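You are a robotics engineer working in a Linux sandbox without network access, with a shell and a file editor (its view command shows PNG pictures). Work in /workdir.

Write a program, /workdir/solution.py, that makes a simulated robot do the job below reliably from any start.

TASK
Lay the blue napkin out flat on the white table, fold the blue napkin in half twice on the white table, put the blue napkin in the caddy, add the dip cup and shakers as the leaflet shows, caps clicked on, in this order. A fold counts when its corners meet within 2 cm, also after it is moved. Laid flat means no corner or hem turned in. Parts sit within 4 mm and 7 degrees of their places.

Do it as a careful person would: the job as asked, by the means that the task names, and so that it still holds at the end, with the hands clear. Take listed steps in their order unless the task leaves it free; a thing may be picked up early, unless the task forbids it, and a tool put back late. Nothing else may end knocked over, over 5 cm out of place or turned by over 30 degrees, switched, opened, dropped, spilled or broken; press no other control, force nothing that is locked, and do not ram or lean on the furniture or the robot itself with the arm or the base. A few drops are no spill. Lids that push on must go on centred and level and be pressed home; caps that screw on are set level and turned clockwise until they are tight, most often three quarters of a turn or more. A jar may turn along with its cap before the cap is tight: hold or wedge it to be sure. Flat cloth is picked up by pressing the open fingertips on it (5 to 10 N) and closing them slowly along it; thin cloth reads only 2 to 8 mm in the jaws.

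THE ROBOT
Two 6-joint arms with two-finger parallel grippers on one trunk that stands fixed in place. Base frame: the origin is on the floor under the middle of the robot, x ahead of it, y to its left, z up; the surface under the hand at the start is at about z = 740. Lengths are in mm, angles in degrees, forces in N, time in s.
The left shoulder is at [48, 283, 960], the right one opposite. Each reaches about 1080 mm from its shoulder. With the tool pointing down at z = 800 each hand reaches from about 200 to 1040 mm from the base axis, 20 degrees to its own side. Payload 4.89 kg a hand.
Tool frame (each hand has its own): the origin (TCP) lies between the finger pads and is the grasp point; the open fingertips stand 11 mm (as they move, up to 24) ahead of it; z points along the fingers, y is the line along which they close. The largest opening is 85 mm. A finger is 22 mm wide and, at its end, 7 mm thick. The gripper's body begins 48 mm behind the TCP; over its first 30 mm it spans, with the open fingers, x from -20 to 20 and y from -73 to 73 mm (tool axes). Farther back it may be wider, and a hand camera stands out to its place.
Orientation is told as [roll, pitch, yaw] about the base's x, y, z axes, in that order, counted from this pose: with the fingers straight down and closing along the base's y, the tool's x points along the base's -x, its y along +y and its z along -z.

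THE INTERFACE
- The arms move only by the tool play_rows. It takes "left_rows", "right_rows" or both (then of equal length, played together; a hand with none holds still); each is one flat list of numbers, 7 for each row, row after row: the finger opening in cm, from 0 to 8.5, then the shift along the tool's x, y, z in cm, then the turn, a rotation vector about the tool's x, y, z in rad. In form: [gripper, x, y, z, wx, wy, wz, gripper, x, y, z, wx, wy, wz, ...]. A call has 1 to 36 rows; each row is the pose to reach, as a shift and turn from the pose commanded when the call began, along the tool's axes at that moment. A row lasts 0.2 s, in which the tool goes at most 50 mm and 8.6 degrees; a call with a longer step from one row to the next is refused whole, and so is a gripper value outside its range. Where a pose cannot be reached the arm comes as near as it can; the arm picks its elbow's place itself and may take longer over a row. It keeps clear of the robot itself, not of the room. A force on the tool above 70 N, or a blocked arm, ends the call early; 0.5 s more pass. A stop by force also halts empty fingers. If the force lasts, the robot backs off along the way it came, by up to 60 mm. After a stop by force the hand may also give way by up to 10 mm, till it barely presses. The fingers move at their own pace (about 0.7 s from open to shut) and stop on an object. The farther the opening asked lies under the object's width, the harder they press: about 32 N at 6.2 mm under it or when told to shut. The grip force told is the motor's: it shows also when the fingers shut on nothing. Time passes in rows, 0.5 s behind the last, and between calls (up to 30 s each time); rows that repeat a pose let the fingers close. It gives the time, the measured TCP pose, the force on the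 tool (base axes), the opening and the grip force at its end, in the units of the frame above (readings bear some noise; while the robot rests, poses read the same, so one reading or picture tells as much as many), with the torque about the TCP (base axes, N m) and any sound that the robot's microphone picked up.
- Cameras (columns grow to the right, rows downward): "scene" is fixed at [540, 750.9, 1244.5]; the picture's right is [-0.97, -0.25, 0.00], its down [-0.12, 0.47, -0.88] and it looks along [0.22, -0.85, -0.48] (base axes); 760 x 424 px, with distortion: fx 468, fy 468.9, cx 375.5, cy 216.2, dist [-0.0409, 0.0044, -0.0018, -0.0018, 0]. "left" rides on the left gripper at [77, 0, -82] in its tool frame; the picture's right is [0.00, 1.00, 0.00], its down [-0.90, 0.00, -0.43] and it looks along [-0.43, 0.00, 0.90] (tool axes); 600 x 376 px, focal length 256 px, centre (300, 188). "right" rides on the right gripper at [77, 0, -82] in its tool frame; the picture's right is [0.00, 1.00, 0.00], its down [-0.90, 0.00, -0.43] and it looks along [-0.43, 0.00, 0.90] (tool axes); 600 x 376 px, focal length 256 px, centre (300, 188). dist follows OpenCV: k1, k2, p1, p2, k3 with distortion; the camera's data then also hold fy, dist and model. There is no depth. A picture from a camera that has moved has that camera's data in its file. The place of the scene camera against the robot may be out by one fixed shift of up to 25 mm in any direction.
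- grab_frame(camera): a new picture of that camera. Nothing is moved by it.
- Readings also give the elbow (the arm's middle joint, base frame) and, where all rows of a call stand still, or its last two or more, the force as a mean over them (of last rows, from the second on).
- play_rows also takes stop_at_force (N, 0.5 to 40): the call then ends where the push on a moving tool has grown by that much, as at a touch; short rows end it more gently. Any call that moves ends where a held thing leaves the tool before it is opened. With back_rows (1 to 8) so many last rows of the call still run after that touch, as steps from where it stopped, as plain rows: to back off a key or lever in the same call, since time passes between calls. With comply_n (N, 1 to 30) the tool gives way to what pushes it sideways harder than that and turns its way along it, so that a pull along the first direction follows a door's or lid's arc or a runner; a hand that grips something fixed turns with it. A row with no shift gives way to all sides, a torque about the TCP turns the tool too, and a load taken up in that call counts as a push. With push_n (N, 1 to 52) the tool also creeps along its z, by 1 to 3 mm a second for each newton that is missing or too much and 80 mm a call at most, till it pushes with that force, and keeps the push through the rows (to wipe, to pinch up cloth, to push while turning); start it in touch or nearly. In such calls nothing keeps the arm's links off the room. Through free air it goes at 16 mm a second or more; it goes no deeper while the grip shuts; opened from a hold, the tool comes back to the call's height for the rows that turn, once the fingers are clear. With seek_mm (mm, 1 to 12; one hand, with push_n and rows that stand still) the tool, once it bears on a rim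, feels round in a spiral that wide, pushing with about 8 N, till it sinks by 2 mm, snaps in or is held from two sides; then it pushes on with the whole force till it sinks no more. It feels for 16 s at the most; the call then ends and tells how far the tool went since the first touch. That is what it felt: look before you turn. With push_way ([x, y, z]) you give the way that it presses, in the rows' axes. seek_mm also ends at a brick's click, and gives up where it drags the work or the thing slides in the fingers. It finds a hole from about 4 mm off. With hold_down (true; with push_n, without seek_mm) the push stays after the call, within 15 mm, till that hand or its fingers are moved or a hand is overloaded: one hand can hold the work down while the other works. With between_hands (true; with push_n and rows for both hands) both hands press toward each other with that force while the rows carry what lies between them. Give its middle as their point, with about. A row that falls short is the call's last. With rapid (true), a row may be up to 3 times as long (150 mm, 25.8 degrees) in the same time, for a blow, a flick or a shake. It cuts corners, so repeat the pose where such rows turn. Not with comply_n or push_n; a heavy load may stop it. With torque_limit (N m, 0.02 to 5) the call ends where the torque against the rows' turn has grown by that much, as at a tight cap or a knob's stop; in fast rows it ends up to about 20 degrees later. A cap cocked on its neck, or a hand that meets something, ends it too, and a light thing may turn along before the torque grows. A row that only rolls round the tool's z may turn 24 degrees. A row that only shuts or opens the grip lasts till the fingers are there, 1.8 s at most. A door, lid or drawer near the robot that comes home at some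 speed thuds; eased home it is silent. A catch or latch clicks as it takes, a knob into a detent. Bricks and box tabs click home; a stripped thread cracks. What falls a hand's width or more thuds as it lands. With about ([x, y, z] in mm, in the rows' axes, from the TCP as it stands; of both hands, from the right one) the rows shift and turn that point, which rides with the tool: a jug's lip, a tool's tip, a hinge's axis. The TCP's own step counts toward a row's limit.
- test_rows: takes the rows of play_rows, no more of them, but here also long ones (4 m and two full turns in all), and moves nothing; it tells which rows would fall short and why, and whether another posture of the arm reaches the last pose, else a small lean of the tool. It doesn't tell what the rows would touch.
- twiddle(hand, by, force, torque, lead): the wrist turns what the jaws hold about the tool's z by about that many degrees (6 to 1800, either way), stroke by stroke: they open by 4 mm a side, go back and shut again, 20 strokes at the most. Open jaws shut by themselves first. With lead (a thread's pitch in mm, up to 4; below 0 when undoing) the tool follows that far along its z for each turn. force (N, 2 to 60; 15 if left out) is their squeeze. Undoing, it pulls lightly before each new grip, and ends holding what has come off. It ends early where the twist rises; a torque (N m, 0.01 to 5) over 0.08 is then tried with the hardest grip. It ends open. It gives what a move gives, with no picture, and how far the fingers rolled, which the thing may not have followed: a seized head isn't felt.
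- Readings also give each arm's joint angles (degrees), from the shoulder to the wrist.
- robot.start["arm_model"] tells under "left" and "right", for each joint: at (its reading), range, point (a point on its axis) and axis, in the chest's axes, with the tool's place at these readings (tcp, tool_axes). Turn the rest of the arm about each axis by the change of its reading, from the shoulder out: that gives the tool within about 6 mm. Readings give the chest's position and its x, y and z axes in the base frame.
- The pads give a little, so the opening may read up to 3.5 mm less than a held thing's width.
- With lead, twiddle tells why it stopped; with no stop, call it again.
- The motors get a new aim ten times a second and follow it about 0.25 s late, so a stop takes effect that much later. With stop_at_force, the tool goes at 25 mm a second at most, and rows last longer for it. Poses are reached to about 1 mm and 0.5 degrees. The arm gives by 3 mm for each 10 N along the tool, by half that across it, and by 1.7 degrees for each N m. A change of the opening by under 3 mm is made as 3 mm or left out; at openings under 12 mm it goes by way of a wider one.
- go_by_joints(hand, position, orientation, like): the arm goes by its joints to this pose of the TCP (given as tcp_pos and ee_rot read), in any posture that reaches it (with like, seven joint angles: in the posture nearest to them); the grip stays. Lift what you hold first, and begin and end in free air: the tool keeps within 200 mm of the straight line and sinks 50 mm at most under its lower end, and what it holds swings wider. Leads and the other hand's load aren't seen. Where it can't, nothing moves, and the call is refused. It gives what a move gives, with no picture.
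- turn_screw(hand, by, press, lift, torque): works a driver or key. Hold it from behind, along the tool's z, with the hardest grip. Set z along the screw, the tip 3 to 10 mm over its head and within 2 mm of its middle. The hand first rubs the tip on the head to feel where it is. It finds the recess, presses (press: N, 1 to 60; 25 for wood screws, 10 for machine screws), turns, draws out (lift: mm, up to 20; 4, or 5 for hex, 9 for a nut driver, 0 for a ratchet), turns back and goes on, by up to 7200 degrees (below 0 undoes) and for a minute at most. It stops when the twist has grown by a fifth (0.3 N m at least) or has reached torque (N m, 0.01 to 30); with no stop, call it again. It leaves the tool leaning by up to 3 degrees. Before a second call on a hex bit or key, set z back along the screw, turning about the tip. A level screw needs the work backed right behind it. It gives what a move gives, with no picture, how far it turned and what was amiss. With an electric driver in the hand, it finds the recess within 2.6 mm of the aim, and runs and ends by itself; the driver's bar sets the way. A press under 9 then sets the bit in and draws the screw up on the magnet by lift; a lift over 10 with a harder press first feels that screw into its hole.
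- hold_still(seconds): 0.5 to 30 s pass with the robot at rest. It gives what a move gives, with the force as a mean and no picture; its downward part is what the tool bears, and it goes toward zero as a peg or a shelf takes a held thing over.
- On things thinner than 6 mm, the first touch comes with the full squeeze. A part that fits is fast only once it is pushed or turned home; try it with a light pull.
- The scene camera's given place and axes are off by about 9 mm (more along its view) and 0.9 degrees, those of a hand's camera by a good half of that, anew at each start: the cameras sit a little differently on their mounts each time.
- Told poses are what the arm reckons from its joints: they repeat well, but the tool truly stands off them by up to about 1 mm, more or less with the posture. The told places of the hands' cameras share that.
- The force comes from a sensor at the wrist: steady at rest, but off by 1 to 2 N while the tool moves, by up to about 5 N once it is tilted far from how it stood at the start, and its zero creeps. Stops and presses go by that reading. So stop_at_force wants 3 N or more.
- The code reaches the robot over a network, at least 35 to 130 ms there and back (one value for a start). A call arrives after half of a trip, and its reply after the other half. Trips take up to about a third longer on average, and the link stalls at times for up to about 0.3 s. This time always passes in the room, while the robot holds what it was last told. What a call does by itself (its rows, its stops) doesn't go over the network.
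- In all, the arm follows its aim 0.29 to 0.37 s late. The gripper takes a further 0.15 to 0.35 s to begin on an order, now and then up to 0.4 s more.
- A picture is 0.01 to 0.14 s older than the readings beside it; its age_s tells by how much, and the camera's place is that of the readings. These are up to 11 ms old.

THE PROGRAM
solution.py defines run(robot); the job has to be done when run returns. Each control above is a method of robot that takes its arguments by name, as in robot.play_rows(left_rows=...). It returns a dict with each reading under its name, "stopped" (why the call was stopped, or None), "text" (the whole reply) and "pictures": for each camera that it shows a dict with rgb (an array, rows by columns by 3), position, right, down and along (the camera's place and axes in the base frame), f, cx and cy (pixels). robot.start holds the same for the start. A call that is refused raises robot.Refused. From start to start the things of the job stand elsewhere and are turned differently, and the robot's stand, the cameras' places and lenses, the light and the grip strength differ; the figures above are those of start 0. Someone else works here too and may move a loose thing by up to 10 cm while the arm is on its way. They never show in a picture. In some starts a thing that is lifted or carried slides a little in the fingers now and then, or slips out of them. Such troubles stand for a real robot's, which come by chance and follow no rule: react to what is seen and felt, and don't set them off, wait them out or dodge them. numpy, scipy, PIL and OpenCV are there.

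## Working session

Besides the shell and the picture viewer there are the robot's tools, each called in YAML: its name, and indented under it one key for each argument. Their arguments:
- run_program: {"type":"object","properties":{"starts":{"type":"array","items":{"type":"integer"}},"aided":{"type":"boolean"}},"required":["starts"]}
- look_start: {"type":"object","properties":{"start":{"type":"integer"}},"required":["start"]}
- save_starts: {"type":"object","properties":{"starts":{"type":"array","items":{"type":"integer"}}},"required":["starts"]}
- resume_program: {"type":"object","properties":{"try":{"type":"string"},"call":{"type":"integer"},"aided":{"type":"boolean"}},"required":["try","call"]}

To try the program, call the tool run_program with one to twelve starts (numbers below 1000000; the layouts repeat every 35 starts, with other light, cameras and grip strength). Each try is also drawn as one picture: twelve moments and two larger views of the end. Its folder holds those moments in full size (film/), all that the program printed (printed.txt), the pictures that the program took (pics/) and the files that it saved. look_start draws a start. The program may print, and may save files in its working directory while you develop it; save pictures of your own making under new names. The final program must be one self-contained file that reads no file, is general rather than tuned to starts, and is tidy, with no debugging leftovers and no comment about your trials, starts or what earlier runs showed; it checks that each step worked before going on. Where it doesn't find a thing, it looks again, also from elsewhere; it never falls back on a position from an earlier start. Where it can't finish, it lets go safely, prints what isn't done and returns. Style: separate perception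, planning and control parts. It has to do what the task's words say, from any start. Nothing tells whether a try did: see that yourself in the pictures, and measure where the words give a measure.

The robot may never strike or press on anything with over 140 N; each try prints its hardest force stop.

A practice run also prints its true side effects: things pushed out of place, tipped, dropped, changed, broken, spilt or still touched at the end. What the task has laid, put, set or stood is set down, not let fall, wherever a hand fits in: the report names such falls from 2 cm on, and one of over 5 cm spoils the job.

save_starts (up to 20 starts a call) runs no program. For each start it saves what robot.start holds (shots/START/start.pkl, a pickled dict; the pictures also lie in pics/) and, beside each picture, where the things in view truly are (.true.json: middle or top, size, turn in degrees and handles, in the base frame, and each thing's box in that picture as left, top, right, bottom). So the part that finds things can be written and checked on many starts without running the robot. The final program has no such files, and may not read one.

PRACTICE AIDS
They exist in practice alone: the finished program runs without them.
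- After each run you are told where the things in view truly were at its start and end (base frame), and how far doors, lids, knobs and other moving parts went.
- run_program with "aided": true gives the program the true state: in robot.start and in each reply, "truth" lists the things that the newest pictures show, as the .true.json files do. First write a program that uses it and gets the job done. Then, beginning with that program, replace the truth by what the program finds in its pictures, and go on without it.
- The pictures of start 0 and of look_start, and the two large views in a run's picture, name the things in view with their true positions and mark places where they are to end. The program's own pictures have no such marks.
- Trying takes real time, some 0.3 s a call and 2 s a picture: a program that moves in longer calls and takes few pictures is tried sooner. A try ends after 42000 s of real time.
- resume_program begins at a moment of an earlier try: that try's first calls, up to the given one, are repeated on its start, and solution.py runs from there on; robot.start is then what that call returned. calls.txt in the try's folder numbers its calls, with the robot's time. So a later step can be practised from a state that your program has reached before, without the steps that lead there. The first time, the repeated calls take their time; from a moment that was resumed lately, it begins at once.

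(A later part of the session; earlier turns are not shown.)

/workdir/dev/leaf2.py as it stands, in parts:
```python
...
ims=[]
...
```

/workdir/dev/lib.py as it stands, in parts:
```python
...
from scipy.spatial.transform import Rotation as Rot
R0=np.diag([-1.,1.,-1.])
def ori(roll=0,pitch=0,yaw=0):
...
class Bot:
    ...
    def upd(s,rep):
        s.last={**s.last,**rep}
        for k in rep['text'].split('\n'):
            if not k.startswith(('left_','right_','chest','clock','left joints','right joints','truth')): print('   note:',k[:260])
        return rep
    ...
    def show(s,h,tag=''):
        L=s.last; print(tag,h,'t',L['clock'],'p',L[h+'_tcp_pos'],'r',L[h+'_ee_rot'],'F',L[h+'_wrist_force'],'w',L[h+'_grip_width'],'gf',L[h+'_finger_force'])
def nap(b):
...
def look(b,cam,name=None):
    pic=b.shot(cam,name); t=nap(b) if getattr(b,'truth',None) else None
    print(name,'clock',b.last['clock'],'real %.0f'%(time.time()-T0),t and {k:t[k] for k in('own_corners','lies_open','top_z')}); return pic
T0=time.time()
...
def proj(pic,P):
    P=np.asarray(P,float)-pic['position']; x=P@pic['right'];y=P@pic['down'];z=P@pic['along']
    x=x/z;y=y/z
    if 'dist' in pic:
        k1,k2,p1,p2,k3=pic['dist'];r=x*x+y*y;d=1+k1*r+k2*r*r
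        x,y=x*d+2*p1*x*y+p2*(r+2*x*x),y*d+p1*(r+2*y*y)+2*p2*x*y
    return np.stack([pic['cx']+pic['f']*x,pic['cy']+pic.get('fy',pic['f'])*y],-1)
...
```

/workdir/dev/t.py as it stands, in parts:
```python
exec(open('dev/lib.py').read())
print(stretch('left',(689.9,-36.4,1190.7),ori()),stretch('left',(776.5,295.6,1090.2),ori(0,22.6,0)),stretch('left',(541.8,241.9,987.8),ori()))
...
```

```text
truly, at the end (base frame, mm): blue napkin middle [769.0, 245.0, 760.0], its own corners [[667.0, 291.0, 741.0], [673.0, 195.0, 748.0], [815.0, 308.0, 775.0], [853.0, 332.0, 741.0]], 21% lying open; white table top [820.0, -55.0, 740.0], turned 0.0 degrees; caddy top [657.0, -365.0, 745.0], turned -90.0 degrees; salt shaker middle [583.0, 75.0, 775.0], turned 165.0 degrees; pepper shaker middle [588.0, 328.0, 775.0], turned 148.0 degrees; dip cup middle [655.0, 320.0, 762.0], turned -180.0 degrees; shaker cap middle [732.0, 464.0, 748.0], turned -46.0 degrees; shaker cap middle [730.0, 302.0, 748.0], turned 9.0 degrees; caddy middle [689.0, -365.0, 754.0], turned -90.0 degrees; caddy leaflet middle [997.0, -128.0, 873.0], turned -90.0 degrees
sl1 clock 2.6 real 3 {'own_corners': [[667.0, 291.0, 741.0], [673.0, 195.0, 748.0], [815.0, 308.0, 775.0], [853.0, 332.0, 741.0]], 'lies_open': 0.21, 'top_z': 798.0}
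sr1 clock 2.6 real 4 {'own_corners': [[667.0, 291.0, 741.0], [673.0, 195.0, 748.0], [815.0, 308.0, 775.0], [853.0, 332.0, 741.0]], 'lies_open': 0.21, 'top_z': 798.0}
nap clock 4.8 real 6 {'own_corners': [[667.0, 291.0, 741.0], [673.0, 195.0, 748.0], [815.0, 308.0, 775.0], [853.0, 332.0, 741.0]], 'lies_open': 0.21, 'top_z': 798.0}
caddy clock 4.8 real 7 {'own_corners': [[667.0, 291.0, 741.0], [673.0, 195.0, 748.0], [815.0, 308.0, 775.0], [853.0, 332.0, 741.0]], 'lies_open': 0.21, 'top_z': 798.0}
sl2 clock 7.7 real 10 {'own_corners': [[667.0, 291.0, 741.0], [673.0, 195.0, 748.0], [815.0, 308.0, 775.0], [853.0, 332.0, 741.0]], 'lies_open': 0.21, 'top_z': 798.0}
wells clock 7.7 real 11 {'own_corners': [[667.0, 291.0, 741.0], [673.0, 195.0, 748.0], [815.0, 308.0, 775.0], [853.0, 332.0, 741.0]], 'lies_open': 0.21, 'top_z': 798.0}
sl3 clock 10.9 real 15 {'own_corners': [[667.0, 291.0, 741.0], [673.0, 195.0, 748.0], [815.0, 308.0, 775.0], [853.0, 332.0, 741.0]], 'lies_open': 0.21, 'top_z': 798.0}
part0 clock 13.2 real 18 {'own_corners': [[667.0, 291.0, 741.0], [673.0, 195.0, 748.0], [815.0, 308.0, 775.0], [853.0, 332.0, 741.0]], 'lies_open': 0.21, 'top_z': 798.0}
part1 clock 16.2 real 21 {'own_corners': [[667.0, 291.0, 741.0], [673.0, 195.0, 748.0], [815.0, 308.0, 775.0], [853.0, 332.0, 741.0]], 'lies_open': 0.21, 'top_z': 798.0}
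part2 clock 19.3 real 25 {'own_corners': [[667.0, 291.0, 741.0], [673.0, 195.0, 748.0], [815.0, 308.0, 775.0], [853.0, 332.0, 741.0]], 'lies_open': 0.21, 'top_z': 798.0}
part3 clock 22.1 real 28 {'own_corners': [[667.0, 291.0, 741.0], [673.0, 195.0, 748.0], [815.0, 308.0, 775.0], [853.0, 332.0, 741.0]], 'lies_open': 0.21, 'top_z': 798.0}
part4 clock 25.8 real 32 {'own_corners': [[667.0, 291.0, 741.0], [673.0, 195.0, 748.0], [815.0, 308.0, 775.0], [853.0, 332.0, 741.0]], 'lies_open': 0.21, 'top_z': 798.0}

start 5: the program ran to its end; ended at 23 s after 26 calls; force stops 0; side effects: none; picture: runs/007_start5/film.png
truly, at the start (base frame, mm): blue napkin middle [845.0, 195.0, 759.0], its own corners [[778.0, 222.0, 741.0], [757.0, 139.0, 755.0], [910.0, 252.0, 776.0], [819.0, 252.0, 741.0]], 20% lying open; white table top [820.0, -105.0, 740.0], turned 0.0 degrees; caddy top [657.0, -415.0, 745.0], turned -90.0 degrees; salt shaker middle [585.0, 295.0, 775.0], turned 124.0 degrees; pepper shaker middle [657.0, 178.0, 775.0], turned 159.0 degrees; dip cup middle [568.0, 129.0, 762.0], turned 31.0 degrees; shaker cap middle [746.0, 319.0, 748.0], turned 68.0 degrees; shaker cap middle [668.0, 301.0, 748.0], turned -167.0 degrees; caddy middle [689.0, -415.0, 754.0], turned -90.0 degrees; caddy leaflet middle [954.0, -236.0, 873.0], turned -93.0 degrees
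truly, at the end (base frame, mm): blue napkin middle [845.0, 195.0, 759.0], its own corners [[778.0, 222.0, 741.0], [757.0, 139.0, 755.0], [910.0, 252.0, 776.0], [819.0, 252.0, 741.0]], 20% lying open; white table top [820.0, -105.0, 740.0], turned 0.0 degrees; caddy top [657.0, -415.0, 745.0], turned -90.0 degrees; salt shaker middle [585.0, 295.0, 775.0], turned 124.0 degrees; pepper shaker middle [657.0, 178.0, 775.0], turned 159.0 degrees; dip cup middle [568.0, 129.0, 762.0], turned 31.0 degrees; shaker cap middle [746.0, 319.0, 748.0], turned 68.0 degrees; shaker cap middle [668.0, 301.0, 748.0], turned -167.0 degrees; caddy middle [689.0, -415.0, 754.0], turned -90.0 degrees; caddy leaflet middle [954.0, -236.0, 873.0], turned -93.0 degrees
sl1 clock 2.5 real 3 {'own_corners': [[778.0, 222.0, 741.0], [757.0, 139.0, 755.0], [910.0, 252.0, 776.0], [819.0, 252.0, 741.0]], 'lies_open': 0.2, 'top_z': 791.0}
sr1 clock 2.5 real 4 {'own_corners': [[778.0, 222.0, 741.0], [757.0, 139.0, 755.0], [910.0, 252.0, 776.0], [819.0, 252.0, 741.0]], 'lies_open': 0.2, 'top_z': 791.0}
nap clock 4.6 real 6 {'own_corners': [[778.0, 222.0, 741.0], [757.0, 139.0, 755.0], [910.0, 252.0, 776.0], [819.0, 252.0, 741.0]], 'lies_open': 0.2, 'top_z': 791.0}
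caddy clock 4.6 real 7 {'own_corners': [[778.0, 222.0, 741.0], [757.0, 139.0, 755.0], [910.0, 252.0, 776.0], [819.0, 252.0, 741.0]], 'lies_open': 0.2, 'top_z': 791.0}
sl2 clock 7.5 real 10 {'own_corners': [[778.0, 222.0, 741.0], [757.0, 139.0, 755.0], [910.0, 252.0, 776.0], [819.0, 252.0, 741.0]], 'lies_open': 0.2, 'top_z': 791.0}
wells clock 7.5 real 11 {'own_corners': [[778.0, 222.0, 741.0], [757.0, 139.0, 755.0], [910.0, 252.0, 776.0], [819.0, 252.0, 741.0]], 'lies_open': 0.2, 'top_z': 791.0}
sl3 clock 9.7 real 14 {'own_corners': [[778.0, 222.0, 741.0], [757.0, 139.0, 755.0], [910.0, 252.0, 776.0], [819.0, 252.0, 741.0]], 'lies_open': 0.2, 'top_z': 791.0}
part0 clock 11.9 real 16 {'own_corners': [[778.0, 222.0, 741.0], [757.0, 139.0, 755.0], [910.0, 252.0, 776.0], [819.0, 252.0, 741.0]], 'lies_open': 0.2, 'top_z': 791.0}
part1 clock 14.3 real 20 {'own_corners': [[778.0, 222.0, 741.0], [757.0, 139.0, 755.0], [910.0, 252.0, 776.0], [819.0, 252.0, 741.0]], 'lies_open': 0.2, 'top_z': 791.0}
part2 clock 16.6 real 23 {'own_corners': [[778.0, 222.0, 741.0], [757.0, 139.0, 755.0], [910.0, 252.0, 776.0], [819.0, 252.0, 741.0]], 'lies_open': 0.2, 'top_z': 791.0}
part3 clock 19.4 real 26 {'own_corners': [[778.0, 222.0, 741.0], [757.0, 139.0, 755.0], [910.0, 252.0, 776.0], [819.0, 252.0, 741.0]], 'lies_open': 0.2, 'top_z': 791.0}
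part4 clock 22.1 real 29 {'own_corners': [[778.0, 222.0, 741.0], [757.0, 139.0, 755.0], [910.0, 252.0, 776.0], [819.0, 252.0, 741.0]], 'lies_open': 0.2, 'top_z': 791.0}

start 7: the program ran to its end; ended at 30 s after 26 calls; force stops 0; side effects: none; picture: runs/007_start7/film.png
truly, at the start (base frame, mm): blue napkin middle [855.0, 162.0, 758.0], its own corners [[762.0, 220.0, 741.0], [758.0, 122.0, 744.0], [927.0, 119.0, 744.0], [933.0, 250.0, 741.0]], 22% lying open; white table top [820.0, -105.0, 740.0], turned 0.0 degrees; caddy top [657.0, -415.0, 745.0], turned -90.0 degrees; salt shaker middle [744.0, 384.0, 775.0], turned -15.0 degrees; pepper shaker middle [643.0, 82.0, 775.0], turned -155.0 degrees; dip cup middle [581.0, 405.0, 762.0], turned -1.0 degrees; shaker cap middle [618.0, -35.0, 748.0], turned -106.0 degrees; shaker cap middle [759.0, 447.0, 748.0], turned 0.0 degrees; caddy middle [689.0, -415.0, 754.0], turned -90.0 degrees
truly, at the end (base frame, mm): blue napkin middle [855.0, 162.0, 758.0], its own corners [[762.0, 220.0, 741.0], [758.0, 122.0, 744.0], [927.0, 119.0, 744.0], [933.0, 250.0, 741.0]], 22% lying open; white table top [820.0, -105.0, 740.0], turned 0.0 degrees; caddy top [657.0, -415.0, 745.0], turned -90.0 degrees; salt shaker middle [744.0, 384.0, 775.0], turned -15.0 degrees; pepper shaker middle [643.0, 82.0, 775.0], turned -155.0 degrees; dip cup middle [581.0, 405.0, 762.0], turned -1.0 degrees; shaker cap middle [618.0, -35.0, 748.0], turned -106.0 degrees; shaker cap middle [759.0, 447.0, 748.0], turned 0.0 degrees; caddy middle [689.0, -415.0, 754.0], turned -90.0 degrees
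sl1 clock 1.8 real 2 {'own_corners': [[762.0, 220.0, 741.0], [758.0, 122.0, 744.0], [927.0, 119.0, 744.0], [933.0, 250.0, 741.0]], 'lies_open': 0.22, 'top_z': 797.0}
sr1 clock 1.8 real 3 {'own_corners': [[762.0, 220.0, 741.0], [758.0, 122.0, 744.0], [927.0, 119.0, 744.0], [933.0, 250.0, 741.0]], 'lies_open': 0.22, 'top_z': 797.0}
   note: left hand out of reach, approached as far as the arm can: row 7 (row 7: joint 3 at its end (1 is at the shoulder); short by 17.0 mm and 0.0 degrees)
nap clock 4.1 real 5 {'own_corners': [[762.0, 220.0, 741.0], [758.0, 122.0, 744.0], [927.0, 119.0, 744.0], [933.0, 250.0, 741.0]], 'lies_open': 0.22, 'top_z': 797.0}
caddy clock 4.1 real 6 {'own_corners': [[762.0, 220.0, 741.0], [758.0, 122.0, 744.0], [927.0, 119.0, 744.0], [933.0, 250.0, 741.0]], 'lies_open': 0.22, 'top_z': 797.0}
sl2 clock 6.3 real 9 {'own_corners': [[762.0, 220.0, 741.0], [758.0, 122.0, 744.0], [927.0, 119.0, 744.0], [933.0, 250.0, 741.0]], 'lies_open': 0.22, 'top_z': 797.0}
wells clock 6.3 real 10 {'own_corners': [[762.0, 220.0, 741.0], [758.0, 122.0, 744.0], [927.0, 119.0, 744.0], [933.0, 250.0, 741.0]], 'lies_open': 0.22, 'top_z': 797.0}
sl3 clock 9.3 real 14 {'own_corners': [[762.0, 220.0, 741.0], [758.0, 122.0, 744.0], [927.0, 119.0, 744.0], [933.0, 250.0, 741.0]], 'lies_open': 0.22, 'top_z': 797.0}
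part0 clock 12.7 real 17 {'own_corners': [[762.0, 220.0, 741.0], [758.0, 122.0, 744.0], [927.0, 119.0, 744.0], [933.0, 250.0, 741.0]], 'lies_open': 0.22, 'top_z': 797.0}
part1 clock 16.9 real 22 {'own_corners': [[762.0, 220.0, 741.0], [758.0, 122.0, 744.0], [927.0, 119.0, 744.0], [933.0, 250.0, 741.0]], 'lies_open': 0.22, 'top_z': 797.0}
part2 clock 20.4 real 26 {'own_corners': [[762.0, 220.0, 741.0], [758.0, 122.0, 744.0], [927.0, 119.0, 744.0], [933.0, 250.0, 741.0]], 'lies_open': 0.22, 'top_z': 797.0}
part3 clock 24.1 real 30 {'own_corners': [[762.0, 220.0, 741.0], [758.0, 122.0, 744.0], [927.0, 119.0, 744.0], [933.0, 250.0, 741.0]], 'lies_open': 0.22, 'top_z': 797.0}
part4 clock 28.6 real 35 {'own_corners': [[762.0, 220.0, 741.0], [758.0, 122.0, 744.0], [927.0, 119.0, 744.0], [933.0, 250.0, 741.0]], 'lies_open': 0.22, 'top_z': 797.0}

start 8: the program ran to its end; ended at 24 s after 26 calls; force stops 0; side effects: none; picture: runs/007_start8/film.png
truly, at the start (base frame, mm): blue napkin middle [843.0, 373.0, 758.0], its own corners [[734.0, 383.0, 740.0], [791.0, 288.0, 741.0], [943.0, 345.0, 741.0], [868.0, 487.0, 741.0]], 23% lying open; white table top [820.0, 45.0, 740.0], turned 0.0 degrees; caddy top [657.0, -265.0, 745.0], turned -90.0 degrees; salt shaker middle [687.0, 131.0, 775.0], turned -47.0 degrees; pepper shaker middle [648.0, 309.0, 775.0], turned 49.0 degrees; dip cup middle [665.0, 394.0, 762.0], turned -34.0 degrees; shaker cap middle [691.0, 495.0, 748.0], turned 19.0 degrees; shaker cap middle [534.0, 457.0, 748.0], turned -68.0 degrees; caddy middle [689.0, -265.0, 754.0], turned -90.0 degrees
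truly, at the end (base frame, mm): blue napkin middle [843.0, 373.0, 758.0], its own corners [[734.0, 383.0, 740.0], [791.0, 288.0, 741.0], [943.0, 345.0, 741.0], [868.0, 487.0, 741.0]], 23% lying open; white table top [820.0, 45.0, 740.0], turned 0.0 degrees; caddy top [657.0, -265.0, 745.0], turned -90.0 degrees; salt shaker middle [687.0, 131.0, 775.0], turned -47.0 degrees; pepper shaker middle [648.0, 309.0, 775.0], turned 49.0 degrees; dip cup middle [665.0, 394.0, 762.0], turned -34.0 degrees; shaker cap middle [691.0, 495.0, 748.0], turned 19.0 degrees; shaker cap middle [534.0, 457.0, 748.0], turned -68.0 degrees; caddy middle [689.0, -265.0, 754.0], turned -90.0 degrees; caddy leaflet middle [1001.0, -45.0, 873.0], turned -87.0 degrees
sl1 clock 1.9 real 2 {'own_corners': [[734.0, 383.0, 740.0], [791.0, 288.0, 741.0], [943.0, 345.0, 741.0], [868.0, 487.0, 741.0]], 'lies_open': 0.23, 'top_z': 799.0}
sr1 clock 1.9 real 4 {'own_corners': [[734.0, 383.0, 740.0], [791.0, 288.0, 741.0], [943.0, 345.0, 741.0], [868.0, 487.0, 741.0]], 'lies_open': 0.23, 'top_z': 799.0}
nap clock 4.1 real 7 {'own_corners': [[734.0, 383.0, 740.0], [791.0, 288.0, 741.0], [943.0, 345.0, 741.0], [868.0, 487.0, 741.0]], 'lies_open': 0.23, 'top_z': 799.0}
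caddy clock 4.1 real 7 {'own_corners': [[734.0, 383.0, 740.0], [791.0, 288.0, 741.0], [943.0, 345.0, 741.0], [868.0, 487.0, 741.0]], 'lies_open': 0.23, 'top_z': 799.0}
sl2 clock 6.3 real 10 {'own_corners': [[734.0, 383.0, 740.0], [791.0, 288.0, 741.0], [943.0, 345.0, 741.0], [868.0, 487.0, 741.0]], 'lies_open': 0.23, 'top_z': 799.0}
wells clock 6.3 real 11 {'own_corners': [[734.0, 383.0, 740.0], [791.0, 288.0, 741.0], [943.0, 345.0, 741.0], [868.0, 487.0, 741.0]], 'lies_open': 0.23, 'top_z': 799.0}
sl3 clock 9.2 real 14 {'own_corners': [[734.0, 383.0, 740.0], [791.0, 288.0, 741.0], [943.0, 345.0, 741.0], [868.0, 487.0, 741.0]], 'lies_open': 0.23, 'top_z': 799.0}
part0 clock 10.6 real 16 {'own_corners': [[734.0, 383.0, 740.0], [791.0, 288.0, 741.0], [943.0, 345.0, 741.0], [868.0, 487.0, 741.0]], 'lies_open': 0.23, 'top_z': 799.0}
part1 clock 14.2 real 20 {'own_corners': [[734.0, 383.0, 740.0], [791.0, 288.0, 741.0], [943.0, 345.0, 741.0], [868.0, 487.0, 741.0]], 'lies_open': 0.23, 'top_z': 799.0}
part2 clock 17.3 real 24 {'own_corners': [[734.0, 383.0, 740.0], [791.0, 288.0, 741.0], [943.0, 345.0, 741.0], [868.0, 487.0, 741.0]], 'lies_open': 0.23, 'top_z': 799.0}
part3 clock 19.7 real 27 {'own_corners': [[734.0, 383.0, 740.0], [791.0, 288.0, 741.0], [943.0, 345.0, 741.0], [868.0, 487.0, 741.0]], 'lies_open': 0.23, 'top_z': 799.0}
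part4 clock 22.5 real 31 {'own_corners': [[734.0, 383.0, 740.0], [791.0, 288.0, 741.0], [943.0, 345.0, 741.0], [868.0, 487.0, 741.0]], 'lies_open': 0.23, 'top_z': 799.0}

start 9: the program ran to its end; ended at 29 s after 26 calls; force stops 0; side effects: none; picture: runs/007_start9/film.png
truly, at the start (base frame, mm): blue napkin middle [872.0, 252.0, 757.0], its own corners [[769.0, 263.0, 741.0], [804.0, 175.0, 751.0], [955.0, 195.0, 741.0], [871.0, 359.0, 741.0]], 24% lying open; white table top [820.0, -55.0, 740.0], turned 0.0 degrees; caddy top [657.0, -365.0, 745.0], turned -90.0 degrees; salt shaker middle [578.0, 218.0, 775.0], turned 131.0 degrees; pepper shaker middle [590.0, 370.0, 775.0], turned -38.0 degrees; dip cup middle [658.0, 217.0, 762.0], turned 77.0 degrees; shaker cap middle [680.0, 24.0, 748.0], turned 15.0 degrees; shaker cap middle [698.0, 353.0, 748.0], turned 104.0 degrees; caddy middle [689.0, -365.0, 754.0], turned -90.0 degrees; caddy leaflet middle [943.0, -203.0, 873.0], turned -90.0 degrees
truly, at the end (base frame, mm): blue napkin middle [872.0, 252.0, 757.0], its own corners [[769.0, 263.0, 741.0], [804.0, 175.0, 751.0], [955.0, 195.0, 741.0], [871.0, 359.0, 741.0]], 24% lying open; white table top [820.0, -55.0, 740.0], turned 0.0 degrees; caddy top [657.0, -365.0, 745.0], turned -90.0 degrees; salt shaker middle [578.0, 218.0, 775.0], turned 131.0 degrees; pepper shaker middle [590.0, 370.0, 775.0], turned -38.0 degrees; dip cup middle [658.0, 217.0, 762.0], turned 77.0 degrees; shaker cap middle [680.0, 24.0, 748.0], turned 15.0 degrees; shaker cap middle [698.0, 353.0, 748.0], turned 104.0 degrees; caddy middle [689.0, -365.0, 754.0], turned -90.0 degrees; caddy leaflet middle [943.0, -203.0, 873.0],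 turned -90.0 degrees
sl1 clock 1.8 real 2 {'own_corners': [[769.0, 263.0, 741.0], [804.0, 175.0, 751.0], [955.0, 195.0, 741.0], [871.0, 359.0, 741.0]], 'lies_open': 0.24, 'top_z': 800.0}
sr1 clock 1.8 real 3 {'own_corners': [[769.0, 263.0, 741.0], [804.0, 175.0, 751.0], [955.0, 195.0, 741.0], [871.0, 359.0, 741.0]], 'lies_open': 0.24, 'top_z': 800.0}
   note: left hand out of reach, approached as far as the arm can: row 7 (row 7: joint 3 at its end (1 is at the shoulder); short by 9.0 mm and 0.0 degrees)
nap clock 4.3 real 6 {'own_corners': [[769.0, 263.0, 741.0], [804.0, 175.0, 751.0], [955.0, 195.0, 741.0], [871.0, 359.0, 741.0]], 'lies_open': 0.24, 'top_z': 800.0}
caddy clock 4.3 real 6 {'own_corners': [[769.0, 263.0, 741.0], [804.0, 175.0, 751.0], [955.0, 195.0, 741.0], [871.0, 359.0, 741.0]], 'lies_open': 0.24, 'top_z': 800.0}
sl2 clock 6.7 real 10 {'own_corners': [[769.0, 263.0, 741.0], [804.0, 175.0, 751.0], [955.0, 195.0, 741.0], [871.0, 359.0, 741.0]], 'lies_open': 0.24, 'top_z': 800.0}
wells clock 6.7 real 10 {'own_corners': [[769.0, 263.0, 741.0], [804.0, 175.0, 751.0], [955.0, 195.0, 741.0], [871.0, 359.0, 741.0]], 'lies_open': 0.24, 'top_z': 800.0}
sl3 clock 9.8 real 14 {'own_corners': [[769.0, 263.0, 741.0], [804.0, 175.0, 751.0], [955.0, 195.0, 741.0], [871.0, 359.0, 741.0]], 'lies_open': 0.24, 'top_z': 800.0}
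part0 clock 12.4 real 17 {'own_corners': [[769.0, 263.0, 741.0], [804.0, 175.0, 751.0], [955.0, 195.0, 741.0], [871.0, 359.0, 741.0]], 'lies_open': 0.24, 'top_z': 800.0}
part1 clock 15.1 real 20 {'own_corners': [[769.0, 263.0, 741.0], [804.0, 175.0, 751.0], [955.0, 195.0, 741.0], [871.0, 359.0, 741.0]], 'lies_open': 0.24, 'top_z': 800.0}
part2 clock 18.7 real 24 {'own_corners': [[769.0, 263.0, 741.0], [804.0, 175.0, 751.0], [955.0, 195.0, 741.0], [871.0, 359.0, 741.0]], 'lies_open': 0.24, 'top_z': 800.0}
part3 clock 23.4 real 29 {'own_corners': [[769.0, 263.0, 741.0], [804.0, 175.0, 751.0], [955.0, 195.0, 741.0], [871.0, 359.0, 741.0]], 'lies_open': 0.24, 'top_z': 800.0}
part4 clock 28.0 real 34 {'own_corners': [[769.0, 263.0, 741.0], [804.0, 175.0, 751.0], [955.0, 195.0, 741.0], [871.0, 359.0, 741.0]], 'lies_open': 0.24, 'top_z': 800.0}

start 13: the program ran to its end; ended at 29 s after 26 calls; force stops 0; side effects: none; picture: runs/007_start13/film.png
truly, at the start (base frame, mm): blue napkin middle [885.0, 180.0, 757.0], its own corners [[794.0, 221.0, 741.0], [781.0, 131.0, 741.0], [1001.0, 177.0, 741.0], [981.0, 273.0, 741.0]], 24% lying open; white table top [820.0, -105.0, 740.0], turned 0.0 degrees; caddy top [657.0, -415.0, 745.0], turned -90.0 degrees; salt shaker middle [721.0, 399.0, 775.0], turned -64.0 degrees; pepper shaker middle [915.0, 354.0, 775.0], turned -24.0 degrees; dip cup middle [777.0, 311.0, 762.0], turned -147.0 degrees; shaker cap middle [558.0, 268.0, 748.0], turned 41.0 degrees; shaker cap middle [604.0, 119.0, 748.0], turned -138.0 degrees; caddy middle [689.0, -415.0, 754.0], turned -90.0 degrees
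truly, at the end (base frame, mm): blue napkin middle [885.0, 180.0, 757.0], its own corners [[794.0, 221.0, 741.0], [781.0, 131.0, 741.0], [1001.0, 177.0, 741.0], [981.0, 273.0, 741.0]], 24% lying open; white table top [820.0, -105.0, 740.0], turned 0.0 degrees; caddy top [657.0, -415.0, 745.0], turned -90.0 degrees; salt shaker middle [721.0, 399.0, 775.0], turned -64.0 degrees; pepper shaker middle [915.0, 354.0, 775.0], turned -24.0 degrees; dip cup middle [777.0, 311.0, 762.0], turned -147.0 degrees; shaker cap middle [558.0, 268.0, 748.0], turned 41.0 degrees; shaker cap middle [604.0, 119.0, 748.0], turned -138.0 degrees; caddy middle [689.0, -415.0, 754.0], turned -90.0 degrees; caddy leaflet middle [1005.0, -179.0, 873.0], turned -94.0 degrees
sl1 clock 1.7 real 2 {'own_corners': [[794.0, 221.0, 741.0], [781.0, 131.0, 741.0], [1001.0, 177.0, 741.0], [981.0, 273.0, 741.0]], 'lies_open': 0.24, 'top_z': 790.0}
sr1 clock 1.7 real 4 {'own_corners': [[794.0, 221.0, 741.0], [781.0, 131.0, 741.0], [1001.0, 177.0, 741.0], [981.0, 273.0, 741.0]], 'lies_open': 0.24, 'top_z': 790.0}
   note: left hand out of reach, approached as far as the arm can: row 6 (row 6: joint 3 at its end (1 is at the shoulder); short by 12.0 mm and 0.0 degrees)
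nap clock 4.0 real 7 {'own_corners': [[794.0, 221.0, 741.0], [781.0, 131.0, 741.0], [1001.0, 177.0, 741.0], [981.0, 273.0, 741.0]], 'lies_open': 0.24, 'top_z': 790.0}
caddy clock 4.0 real 7 {'own_corners': [[794.0, 221.0, 741.0], [781.0, 131.0, 741.0], [1001.0, 177.0, 741.0], [981.0, 273.0, 741.0]], 'lies_open': 0.24, 'top_z': 790.0}
sl2 clock 7.3 real 11 {'own_corners': [[794.0, 221.0, 741.0], [781.0, 131.0, 741.0], [1001.0, 177.0, 741.0], [981.0, 273.0, 741.0]], 'lies_open': 0.24, 'top_z': 790.0}
wells clock 7.3 real 12 {'own_corners': [[794.0, 221.0, 741.0], [781.0, 131.0, 741.0], [1001.0, 177.0, 741.0], [981.0, 273.0, 741.0]], 'lies_open': 0.24, 'top_z': 790.0}
sl3 clock 10.4 real 15 {'own_corners': [[794.0, 221.0, 741.0], [781.0, 131.0, 741.0], [1001.0, 177.0, 741.0], [981.0, 273.0, 741.0]], 'lies_open': 0.24, 'top_z': 790.0}
part0 clock 13.7 real 19 {'own_corners': [[794.0, 221.0, 741.0], [781.0, 131.0, 741.0], [1001.0, 177.0, 741.0], [981.0, 273.0, 741.0]], 'lies_open': 0.24, 'top_z': 790.0}
part1 clock 17.3 real 23 {'own_corners': [[794.0, 221.0, 741.0], [781.0, 131.0, 741.0], [1001.0, 177.0, 741.0], [981.0, 273.0, 741.0]], 'lies_open': 0.24, 'top_z': 790.0}
part2 clock 20.7 real 27 {'own_corners': [[794.0, 221.0, 741.0], [781.0, 131.0, 741.0], [1001.0, 177.0, 741.0], [981.0, 273.0, 741.0]], 'lies_open': 0.24, 'top_z': 790.0}
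part3 clock 23.6 real 30 {'own_corners': [[794.0, 221.0, 741.0], [781.0, 131.0, 741.0], [1001.0, 177.0, 741.0], [981.0, 273.0, 741.0]], 'lies_open': 0.24, 'top_z': 790.0}
part4 clock 27.2 real 34 {'own_corners': [[794.0, 221.0, 741.0], [781.0, 131.0, 741.0], [1001.0, 177.0, 741.0], [981.0, 273.0, 741.0]], 'lies_open': 0.24, 'top_z': 790.0}

start 14: the program ran to its end; ended at 26 s after 26 calls; force stops 0; side effects: none; picture: runs/007_start14/film.png
truly, at the start (base frame, mm): blue napkin middle [822.0, 139.0, 758.0], its own corners [[711.0, 189.0, 741.0], [755.0, 73.0, 748.0], [874.0, 129.0, 774.0], [871.0, 250.0, 741.0]], 22% lying open; white table top [820.0, -155.0, 740.0], turned 0.0 degrees; caddy top [657.0, -465.0, 745.0], turned -90.0 degrees; salt shaker middle [651.0, 403.0, 775.0], turned 18.0 degrees; pepper shaker middle [728.0, 224.0, 775.0], turned -52.0 degrees; dip cup middle [671.0, 292.0, 762.0], turned 97.0 degrees; shaker cap middle [589.0, 347.0, 748.0], turned -96.0 degrees; shaker cap middle [697.0, 22.0, 748.0], turned -30.0 degrees; caddy middle [689.0, -465.0, 754.0], turned -90.0 degrees; caddy leaflet middle [971.0, -208.0, 873.0], turned -88.0 degrees
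truly, at the end (base frame, mm): blue napkin middle [822.0, 139.0, 758.0], its own corners [[711.0, 189.0, 741.0], [755.0, 73.0, 748.0], [874.0, 129.0, 774.0], [871.0, 250.0, 741.0]], 22% lying open; white table top [820.0, -155.0, 740.0], turned 0.0 degrees; caddy top [657.0, -465.0, 745.0], turned -90.0 degrees; pepper shaker middle [728.0, 224.0, 775.0], turned -52.0 degrees; dip cup middle [671.0, 292.0, 762.0], turned 97.0 degrees; shaker cap middle [589.0, 347.0, 748.0], turned -96.0 degrees; shaker cap middle [697.0, 22.0, 748.0], turned -30.0 degrees; caddy middle [689.0, -465.0, 754.0], turned -90.0 degrees; caddy leaflet middle [971.0, -208.0, 873.0], turned -88.0 degrees
sl1 clock 1.7 real 3 {'own_corners': [[711.0, 189.0, 741.0], [755.0, 73.0, 748.0], [874.0, 129.0, 774.0], [871.0, 250.0, 741.0]], 'lies_open': 0.22, 'top_z': 808.0}
sr1 clock 1.7 real 3 {'own_corners': [[711.0, 189.0, 741.0], [755.0, 73.0, 748.0], [874.0, 129.0, 774.0], [871.0, 250.0, 741.0]], 'lies_open': 0.22, 'top_z': 808.0}
nap clock 4.5 real 6 {'own_corners': [[711.0, 189.0, 741.0], [755.0, 73.0, 748.0], [874.0, 129.0, 774.0], [871.0, 250.0, 741.0]], 'lies_open': 0.22, 'top_z': 808.0}
caddy clock 4.5 real 7 {'own_corners': [[711.0, 189.0, 741.0], [755.0, 73.0, 748.0], [874.0, 129.0, 774.0], [871.0, 250.0, 741.0]], 'lies_open': 0.22, 'top_z': 808.0}
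sl2 clock 7.3 real 10 {'own_corners': [[711.0, 189.0, 741.0], [755.0, 73.0, 748.0], [874.0, 129.0, 774.0], [871.0, 250.0, 741.0]], 'lies_open': 0.22, 'top_z': 808.0}
wells clock 7.3 real 11 {'own_corners': [[711.0, 189.0, 741.0], [755.0, 73.0, 748.0], [874.0, 129.0, 774.0], [871.0, 250.0, 741.0]], 'lies_open': 0.22, 'top_z': 808.0}
sl3 clock 10.2 real 14 {'own_corners': [[711.0, 189.0, 741.0], [755.0, 73.0, 748.0], [874.0, 129.0, 774.0], [871.0, 250.0, 741.0]], 'lies_open': 0.22, 'top_z': 808.0}
part0 clock 13.6 real 18 {'own_corners': [[711.0, 189.0, 741.0], [755.0, 73.0, 748.0], [874.0, 129.0, 774.0], [871.0, 250.0, 741.0]], 'lies_open': 0.22, 'top_z': 808.0}
part1 clock 17.2 real 21 {'own_corners': [[711.0, 189.0, 741.0], [755.0, 73.0, 748.0], [874.0, 129.0, 774.0], [871.0, 250.0, 741.0]], 'lies_open': 0.22, 'top_z': 808.0}
part2 clock 19.4 real 24 {'own_corners': [[711.0, 189.0, 741.0], [755.0, 73.0, 748.0], [874.0, 129.0, 774.0], [871.0, 250.0, 741.0]], 'lies_open': 0.22, 'top_z': 808.0}
part3 clock 21.6 real 27 {'own_corners': [[711.0, 189.0, 741.0], [755.0, 73.0, 748.0], [874.0, 129.0, 774.0], [871.0, 250.0, 741.0]], 'lies_open': 0.22, 'top_z': 808.0}
part4 clock 25.1 real 32 {'own_corners': [[711.0, 189.0, 741.0], [755.0, 73.0, 748.0], [874.0, 129.0, 774.0], [871.0, 250.0, 741.0]], 'lies_open': 0.22, 'top_z': 808.0}

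start 19: the program ran to its end; ended at 26 s after 26 calls; force stops 0; side effects: none; picture: runs/007_start19/film.png
truly, at the start (base frame, mm): blue napkin middle [884.0, 207.0, 757.0], its own corners [[786.0, 254.0, 741.0], [781.0, 142.0, 744.0], [990.0, 166.0, 741.0], [914.0, 318.0, 741.0]], 28% lying open; white table top [820.0, -105.0, 740.0], turned 0.0 degrees; caddy top [657.0, -415.0, 745.0], turned -90.0 degrees; salt shaker middle [614.0, 320.0, 775.0], turned -83.0 degrees; pepper shaker middle [866.0, 373.0, 775.0], turned -138.0 degrees; dip cup middle [685.0, 288.0, 762.0], turned -59.0 degrees; shaker cap middle [565.0, 427.0, 748.0], turned 44.0 degrees; shaker cap middle [730.0, 17.0, 748.0], turned 5.0 degrees; caddy middle [689.0, -415.0, 754.0], turned -90.0 degrees
truly, at the end (base frame, mm): blue napkin middle [884.0, 207.0, 757.0], its own corners [[786.0, 254.0, 741.0], [781.0, 142.0, 744.0], [990.0, 166.0, 741.0], [914.0, 318.0, 741.0]], 28% lying open; white table top [820.0, -105.0, 740.0], turned 0.0 degrees; caddy top [657.0, -415.0, 745.0], turned -90.0 degrees; salt shaker middle [614.0, 320.0, 775.0], turned -83.0 degrees; pepper shaker middle [866.0, 373.0, 775.0], turned -138.0 degrees; dip cup middle [685.0, 288.0, 762.0], turned -59.0 degrees; shaker cap middle [565.0, 427.0, 748.0], turned 44.0 degrees; shaker cap middle [730.0, 17.0, 748.0], turned 5.0 degrees; caddy middle [689.0, -415.0, 754.0], turned -90.0 degrees; caddy leaflet middle [993.0, -184.0, 873.0], turned -103.0 degrees
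sl1 clock 1.7 real 3 {'own_corners': [[786.0, 254.0, 741.0], [781.0, 142.0, 744.0], [990.0, 166.0, 741.0], [914.0, 318.0, 741.0]], 'lies_open': 0.28, 'top_z': 793.0}
sr1 clock 1.7 real 4 {'own_corners': [[786.0, 254.0, 741.0], [781.0, 142.0, 744.0], [990.0, 166.0, 741.0], [914.0, 318.0, 741.0]], 'lies_open': 0.28, 'top_z': 793.0}
   note: left hand out of reach, approached as far as the arm can: row 7 (row 7: joint 3 at its end (1 is at the shoulder); short by 42.0 mm and 0.0 degrees)
nap clock 4.1 real 7 {'own_corners': [[786.0, 254.0, 741.0], [781.0, 142.0, 744.0], [990.0, 166.0, 741.0], [914.0, 318.0, 741.0]], 'lies_open': 0.28, 'top_z': 793.0}
caddy clock 4.1 real 7 {'own_corners': [[786.0, 254.0, 741.0], [781.0, 142.0, 744.0], [990.0, 166.0, 741.0], [914.0, 318.0, 741.0]], 'lies_open': 0.28, 'top_z': 793.0}
sl2 clock 6.5 real 11 {'own_corners': [[786.0, 254.0, 741.0], [781.0, 142.0, 744.0], [990.0, 166.0, 741.0], [914.0, 318.0, 741.0]], 'lies_open': 0.28, 'top_z': 793.0}
wells clock 6.5 real 11 {'own_corners': [[786.0, 254.0, 741.0], [781.0, 142.0, 744.0], [990.0, 166.0, 741.0], [914.0, 318.0, 741.0]], 'lies_open': 0.28, 'top_z': 793.0}
sl3 clock 9.6 real 15 {'own_corners': [[786.0, 254.0, 741.0], [781.0, 142.0, 744.0], [990.0, 166.0, 741.0], [914.0, 318.0, 741.0]], 'lies_open': 0.28, 'top_z': 793.0}
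part0 clock 12.5 real 18 {'own_corners': [[786.0, 254.0, 741.0], [781.0, 142.0, 744.0], [990.0, 166.0, 741.0], [914.0, 318.0, 741.0]], 'lies_open': 0.28, 'top_z': 793.0}
part1 clock 15.5 real 21 {'own_corners': [[786.0, 254.0, 741.0], [781.0, 142.0, 744.0], [990.0, 166.0, 741.0], [914.0, 318.0, 741.0]], 'lies_open': 0.28, 'top_z': 793.0}
part2 clock 18.3 real 24 {'own_corners': [[786.0, 254.0, 741.0], [781.0, 142.0, 744.0], [990.0, 166.0, 741.0], [914.0, 318.0, 741.0]], 'lies_open': 0.28, 'top_z': 793.0}
part3 clock 21.1 real 28 {'own_corners': [[786.0, 254.0, 741.0], [781.0, 142.0, 744.0], [990.0, 166.0, 741.0], [914.0, 318.0, 741.0]], 'lies_open': 0.28, 'top_z': 793.0}
part4 clock 25.1 real 32 {'own_corners': [[786.0, 254.0, 741.0], [781.0, 142.0, 744.0], [990.0, 166.0, 741.0], [914.0, 318.0, 741.0]], 'lies_open': 0.28, 'top_z': 793.0}

start 24: the program ran to its end; ended at 25 s after 26 calls; force stops 0; side effects: none; picture: runs/007_start24/film.png
truly, at the start (base frame, mm): blue napkin middle [877.0, 319.0, 756.0], its own corners [[787.0, 378.0, 741.0], [777.0, 270.0, 748.0], [961.0, 296.0, 741.0], [957.0, 412.0, 741.0]], 24% lying open; white table top [820.0, -5.0, 740.0], turned 0.0 degrees; caddy top [657.0, -315.0, 745.0], turned -90.0 degrees; salt shaker middle [558.0, 289.0, 775.0], turned 3.0 degrees; pepper shaker middle [661.0, 349.0, 775.0], turned -15.0 degrees; dip cup middle [804.0, 445.0, 762.0], turned 147.0 degrees; shaker cap middle [566.0, 397.0, 748.0], turned 91.0 degrees; shaker cap middle [668.0, 159.0, 748.0], turned -54.0 degrees; caddy middle [689.0, -315.0, 754.0], turned -90.0 degrees; caddy leaflet middle [954.0, -49.0, 873.0], turned -91.0 degrees
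truly, at the end (base frame, mm): blue napkin middle [877.0, 319.0, 756.0], its own corners [[787.0, 378.0, 741.0], [777.0, 270.0, 748.0], [961.0, 296.0, 741.0], [957.0, 412.0, 741.0]], 24% lying open; white table top [820.0, -5.0, 740.0], turned 0.0 degrees; caddy top [657.0, -315.0, 745.0], turned -90.0 degrees; salt shaker middle [558.0, 289.0, 775.0], turned 3.0 degrees; pepper shaker middle [661.0, 349.0, 775.0], turned -15.0 degrees; dip cup middle [804.0, 445.0, 762.0], turned 147.0 degrees; shaker cap middle [566.0, 397.0, 748.0], turned 91.0 degrees; shaker cap middle [668.0, 159.0, 748.0], turned -54.0 degrees; caddy middle [689.0, -315.0, 754.0], turned -90.0 degrees; caddy leaflet middle [954.0, -49.0, 873.0], turned -91.0 degrees
sl1 clock 1.9 real 3 {'own_corners': [[787.0, 378.0, 741.0], [777.0, 270.0, 748.0], [961.0, 296.0, 741.0], [957.0, 412.0, 741.0]], 'lies_open': 0.24, 'top_z': 790.0}
sr1 clock 1.9 real 3 {'own_corners': [[787.0, 378.0, 741.0], [777.0, 270.0, 748.0], [961.0, 296.0, 741.0], [957.0, 412.0, 741.0]], 'lies_open': 0.24, 'top_z': 790.0}
nap clock 4.1 real 6 {'own_corners': [[787.0, 378.0, 741.0], [777.0, 270.0, 748.0], [961.0, 296.0, 741.0], [957.0, 412.0, 741.0]], 'lies_open': 0.24, 'top_z': 790.0}
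caddy clock 4.1 real 7 {'own_corners': [[787.0, 378.0, 741.0], [777.0, 270.0, 748.0], [961.0, 296.0, 741.0], [957.0, 412.0, 741.0]], 'lies_open': 0.24, 'top_z': 790.0}
sl2 clock 6.4 real 10 {'own_corners': [[787.0, 378.0, 741.0], [777.0, 270.0, 748.0], [961.0, 296.0, 741.0], [957.0, 412.0, 741.0]], 'lies_open': 0.24, 'top_z': 790.0}
wells clock 6.4 real 10 {'own_corners': [[787.0, 378.0, 741.0], [777.0, 270.0, 748.0], [961.0, 296.0, 741.0], [957.0, 412.0, 741.0]], 'lies_open': 0.24, 'top_z': 790.0}
sl3 clock 9.3 real 14 {'own_corners': [[787.0, 378.0, 741.0], [777.0, 270.0, 748.0], [961.0, 296.0, 741.0], [957.0, 412.0, 741.0]], 'lies_open': 0.24, 'top_z': 790.0}
part0 clock 11.7 real 17 {'own_corners': [[787.0, 378.0, 741.0], [777.0, 270.0, 748.0], [961.0, 296.0, 741.0], [957.0, 412.0, 741.0]], 'lies_open': 0.24, 'top_z': 790.0}
part1 clock 14.8 real 20 {'own_corners': [[787.0, 378.0, 741.0], [777.0, 270.0, 748.0], [961.0, 296.0, 741.0], [957.0, 412.0, 741.0]], 'lies_open': 0.24, 'top_z': 790.0}
part2 clock 17.2 real 23 {'own_corners': [[787.0, 378.0, 741.0], [777.0, 270.0, 748.0], [961.0, 296.0, 741.0], [957.0, 412.0, 741.0]], 'lies_open': 0.24, 'top_z': 790.0}
part3 clock 20.9 real 27 {'own_corners': [[787.0, 378.0, 741.0], [777.0, 270.0, 748.0], [961.0, 296.0, 741.0], [957.0, 412.0, 741.0]], 'lies_open': 0.24, 'top_z': 790.0}
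part4 clock 24.1 real 31 {'own_corners': [[787.0, 378.0, 741.0], [777.0, 270.0, 748.0], [961.0, 296.0, 741.0], [957.0, 412.0, 741.0]], 'lies_open': 0.24, 'top_z': 790.0}
```

```bash
cd /workdir; ls runs
```

```text
002_start1
004_start0
005_start0
006_start10
006_start16
006_start18
006_start22
007_start1
007_start13
007_start14
007_start19
007_start2
007_start24
007_start3
007_start4
007_start5
007_start7
007_start8
007_start9
```

```bash
cd /workdir; python3 - <<'E'
s=open('dev/lib.py').read()
s=s.replace("R0=np.diag","""_log=None
def log(*a):
    global _log
    _log=_log or open('log.txt','a')
    print(*a,file=_log); _log.flush()
R0=np.diag""",1)
s=s.replace("print('   note","log('   note").replace("L=s.last; print(","L=s.last; log(").replace("    print(name,'clock'","    log(name,'clock'")
open('dev/lib.py','w').write(s)
E
cat > dev/top.py <<'E'
# usage: top.py out cols span scale pkl...   rectified top views centred on the napkin with true corners
import sys
exec(open('/workdir/dev/lib.py').read())
out,cols,span,sc=sys.argv[1],int(sys.argv[2]),float(sys.argv[3]),float(sys.argv[4]); ims=[]
for f in sys.argv[5:]:
    pic=pickle.load(open(f,'rb')); t=[t for t in pic['truth'] if t['name']=='blue napkin'][0]; c=t['centre']
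    n=int(span*sc); g=(n/2-np.arange(n))/sc
    X,Y=np.meshgrid(c[0]+g,c[1]+g,indexing='ij')
    q=proj(pic,np.stack([X,Y,X*0+742],-1)).astype(np.float32)
    im=cv2.remap(pic['rgb'][:,:,::-1],q[...,0],q[...,1],cv2.INTER_CUBIC)
    for i,k in enumerate(t['own_corners']):
        k=np.array(k);o=pic['position'];k2=o+(k-o)*(742-o[2])/(k[2]-o[2])
        p=(int(n/2-(k2[1]-c[1])*sc),int(n/2-(k2[0]-c[0])*sc)); cv2.circle(im,p,4,(0,0,255),1); cv2.putText(im,str(i),(p[0]+5,p[1]),0,0.45,(0,0,255),1)
    cv2.putText(im,'/'.join(f.split('/')[-2:])[:-4]+' %.2f'%t['lies_open'],(4,14),0,0.45,(0,120,0),1); ims.append(im)
while len(ims)%cols: ims.append(ims[0]*0)
cv2.imwrite(out,np.vstack([np.hstack(ims[i:i+cols]) for i in range(0,len(ims),cols)]),[1,90])
E
python3 dev/top.py dev/a.jpg 4 290 1.5 runs/007*/nap.pkl
```

```text
(no output)
```

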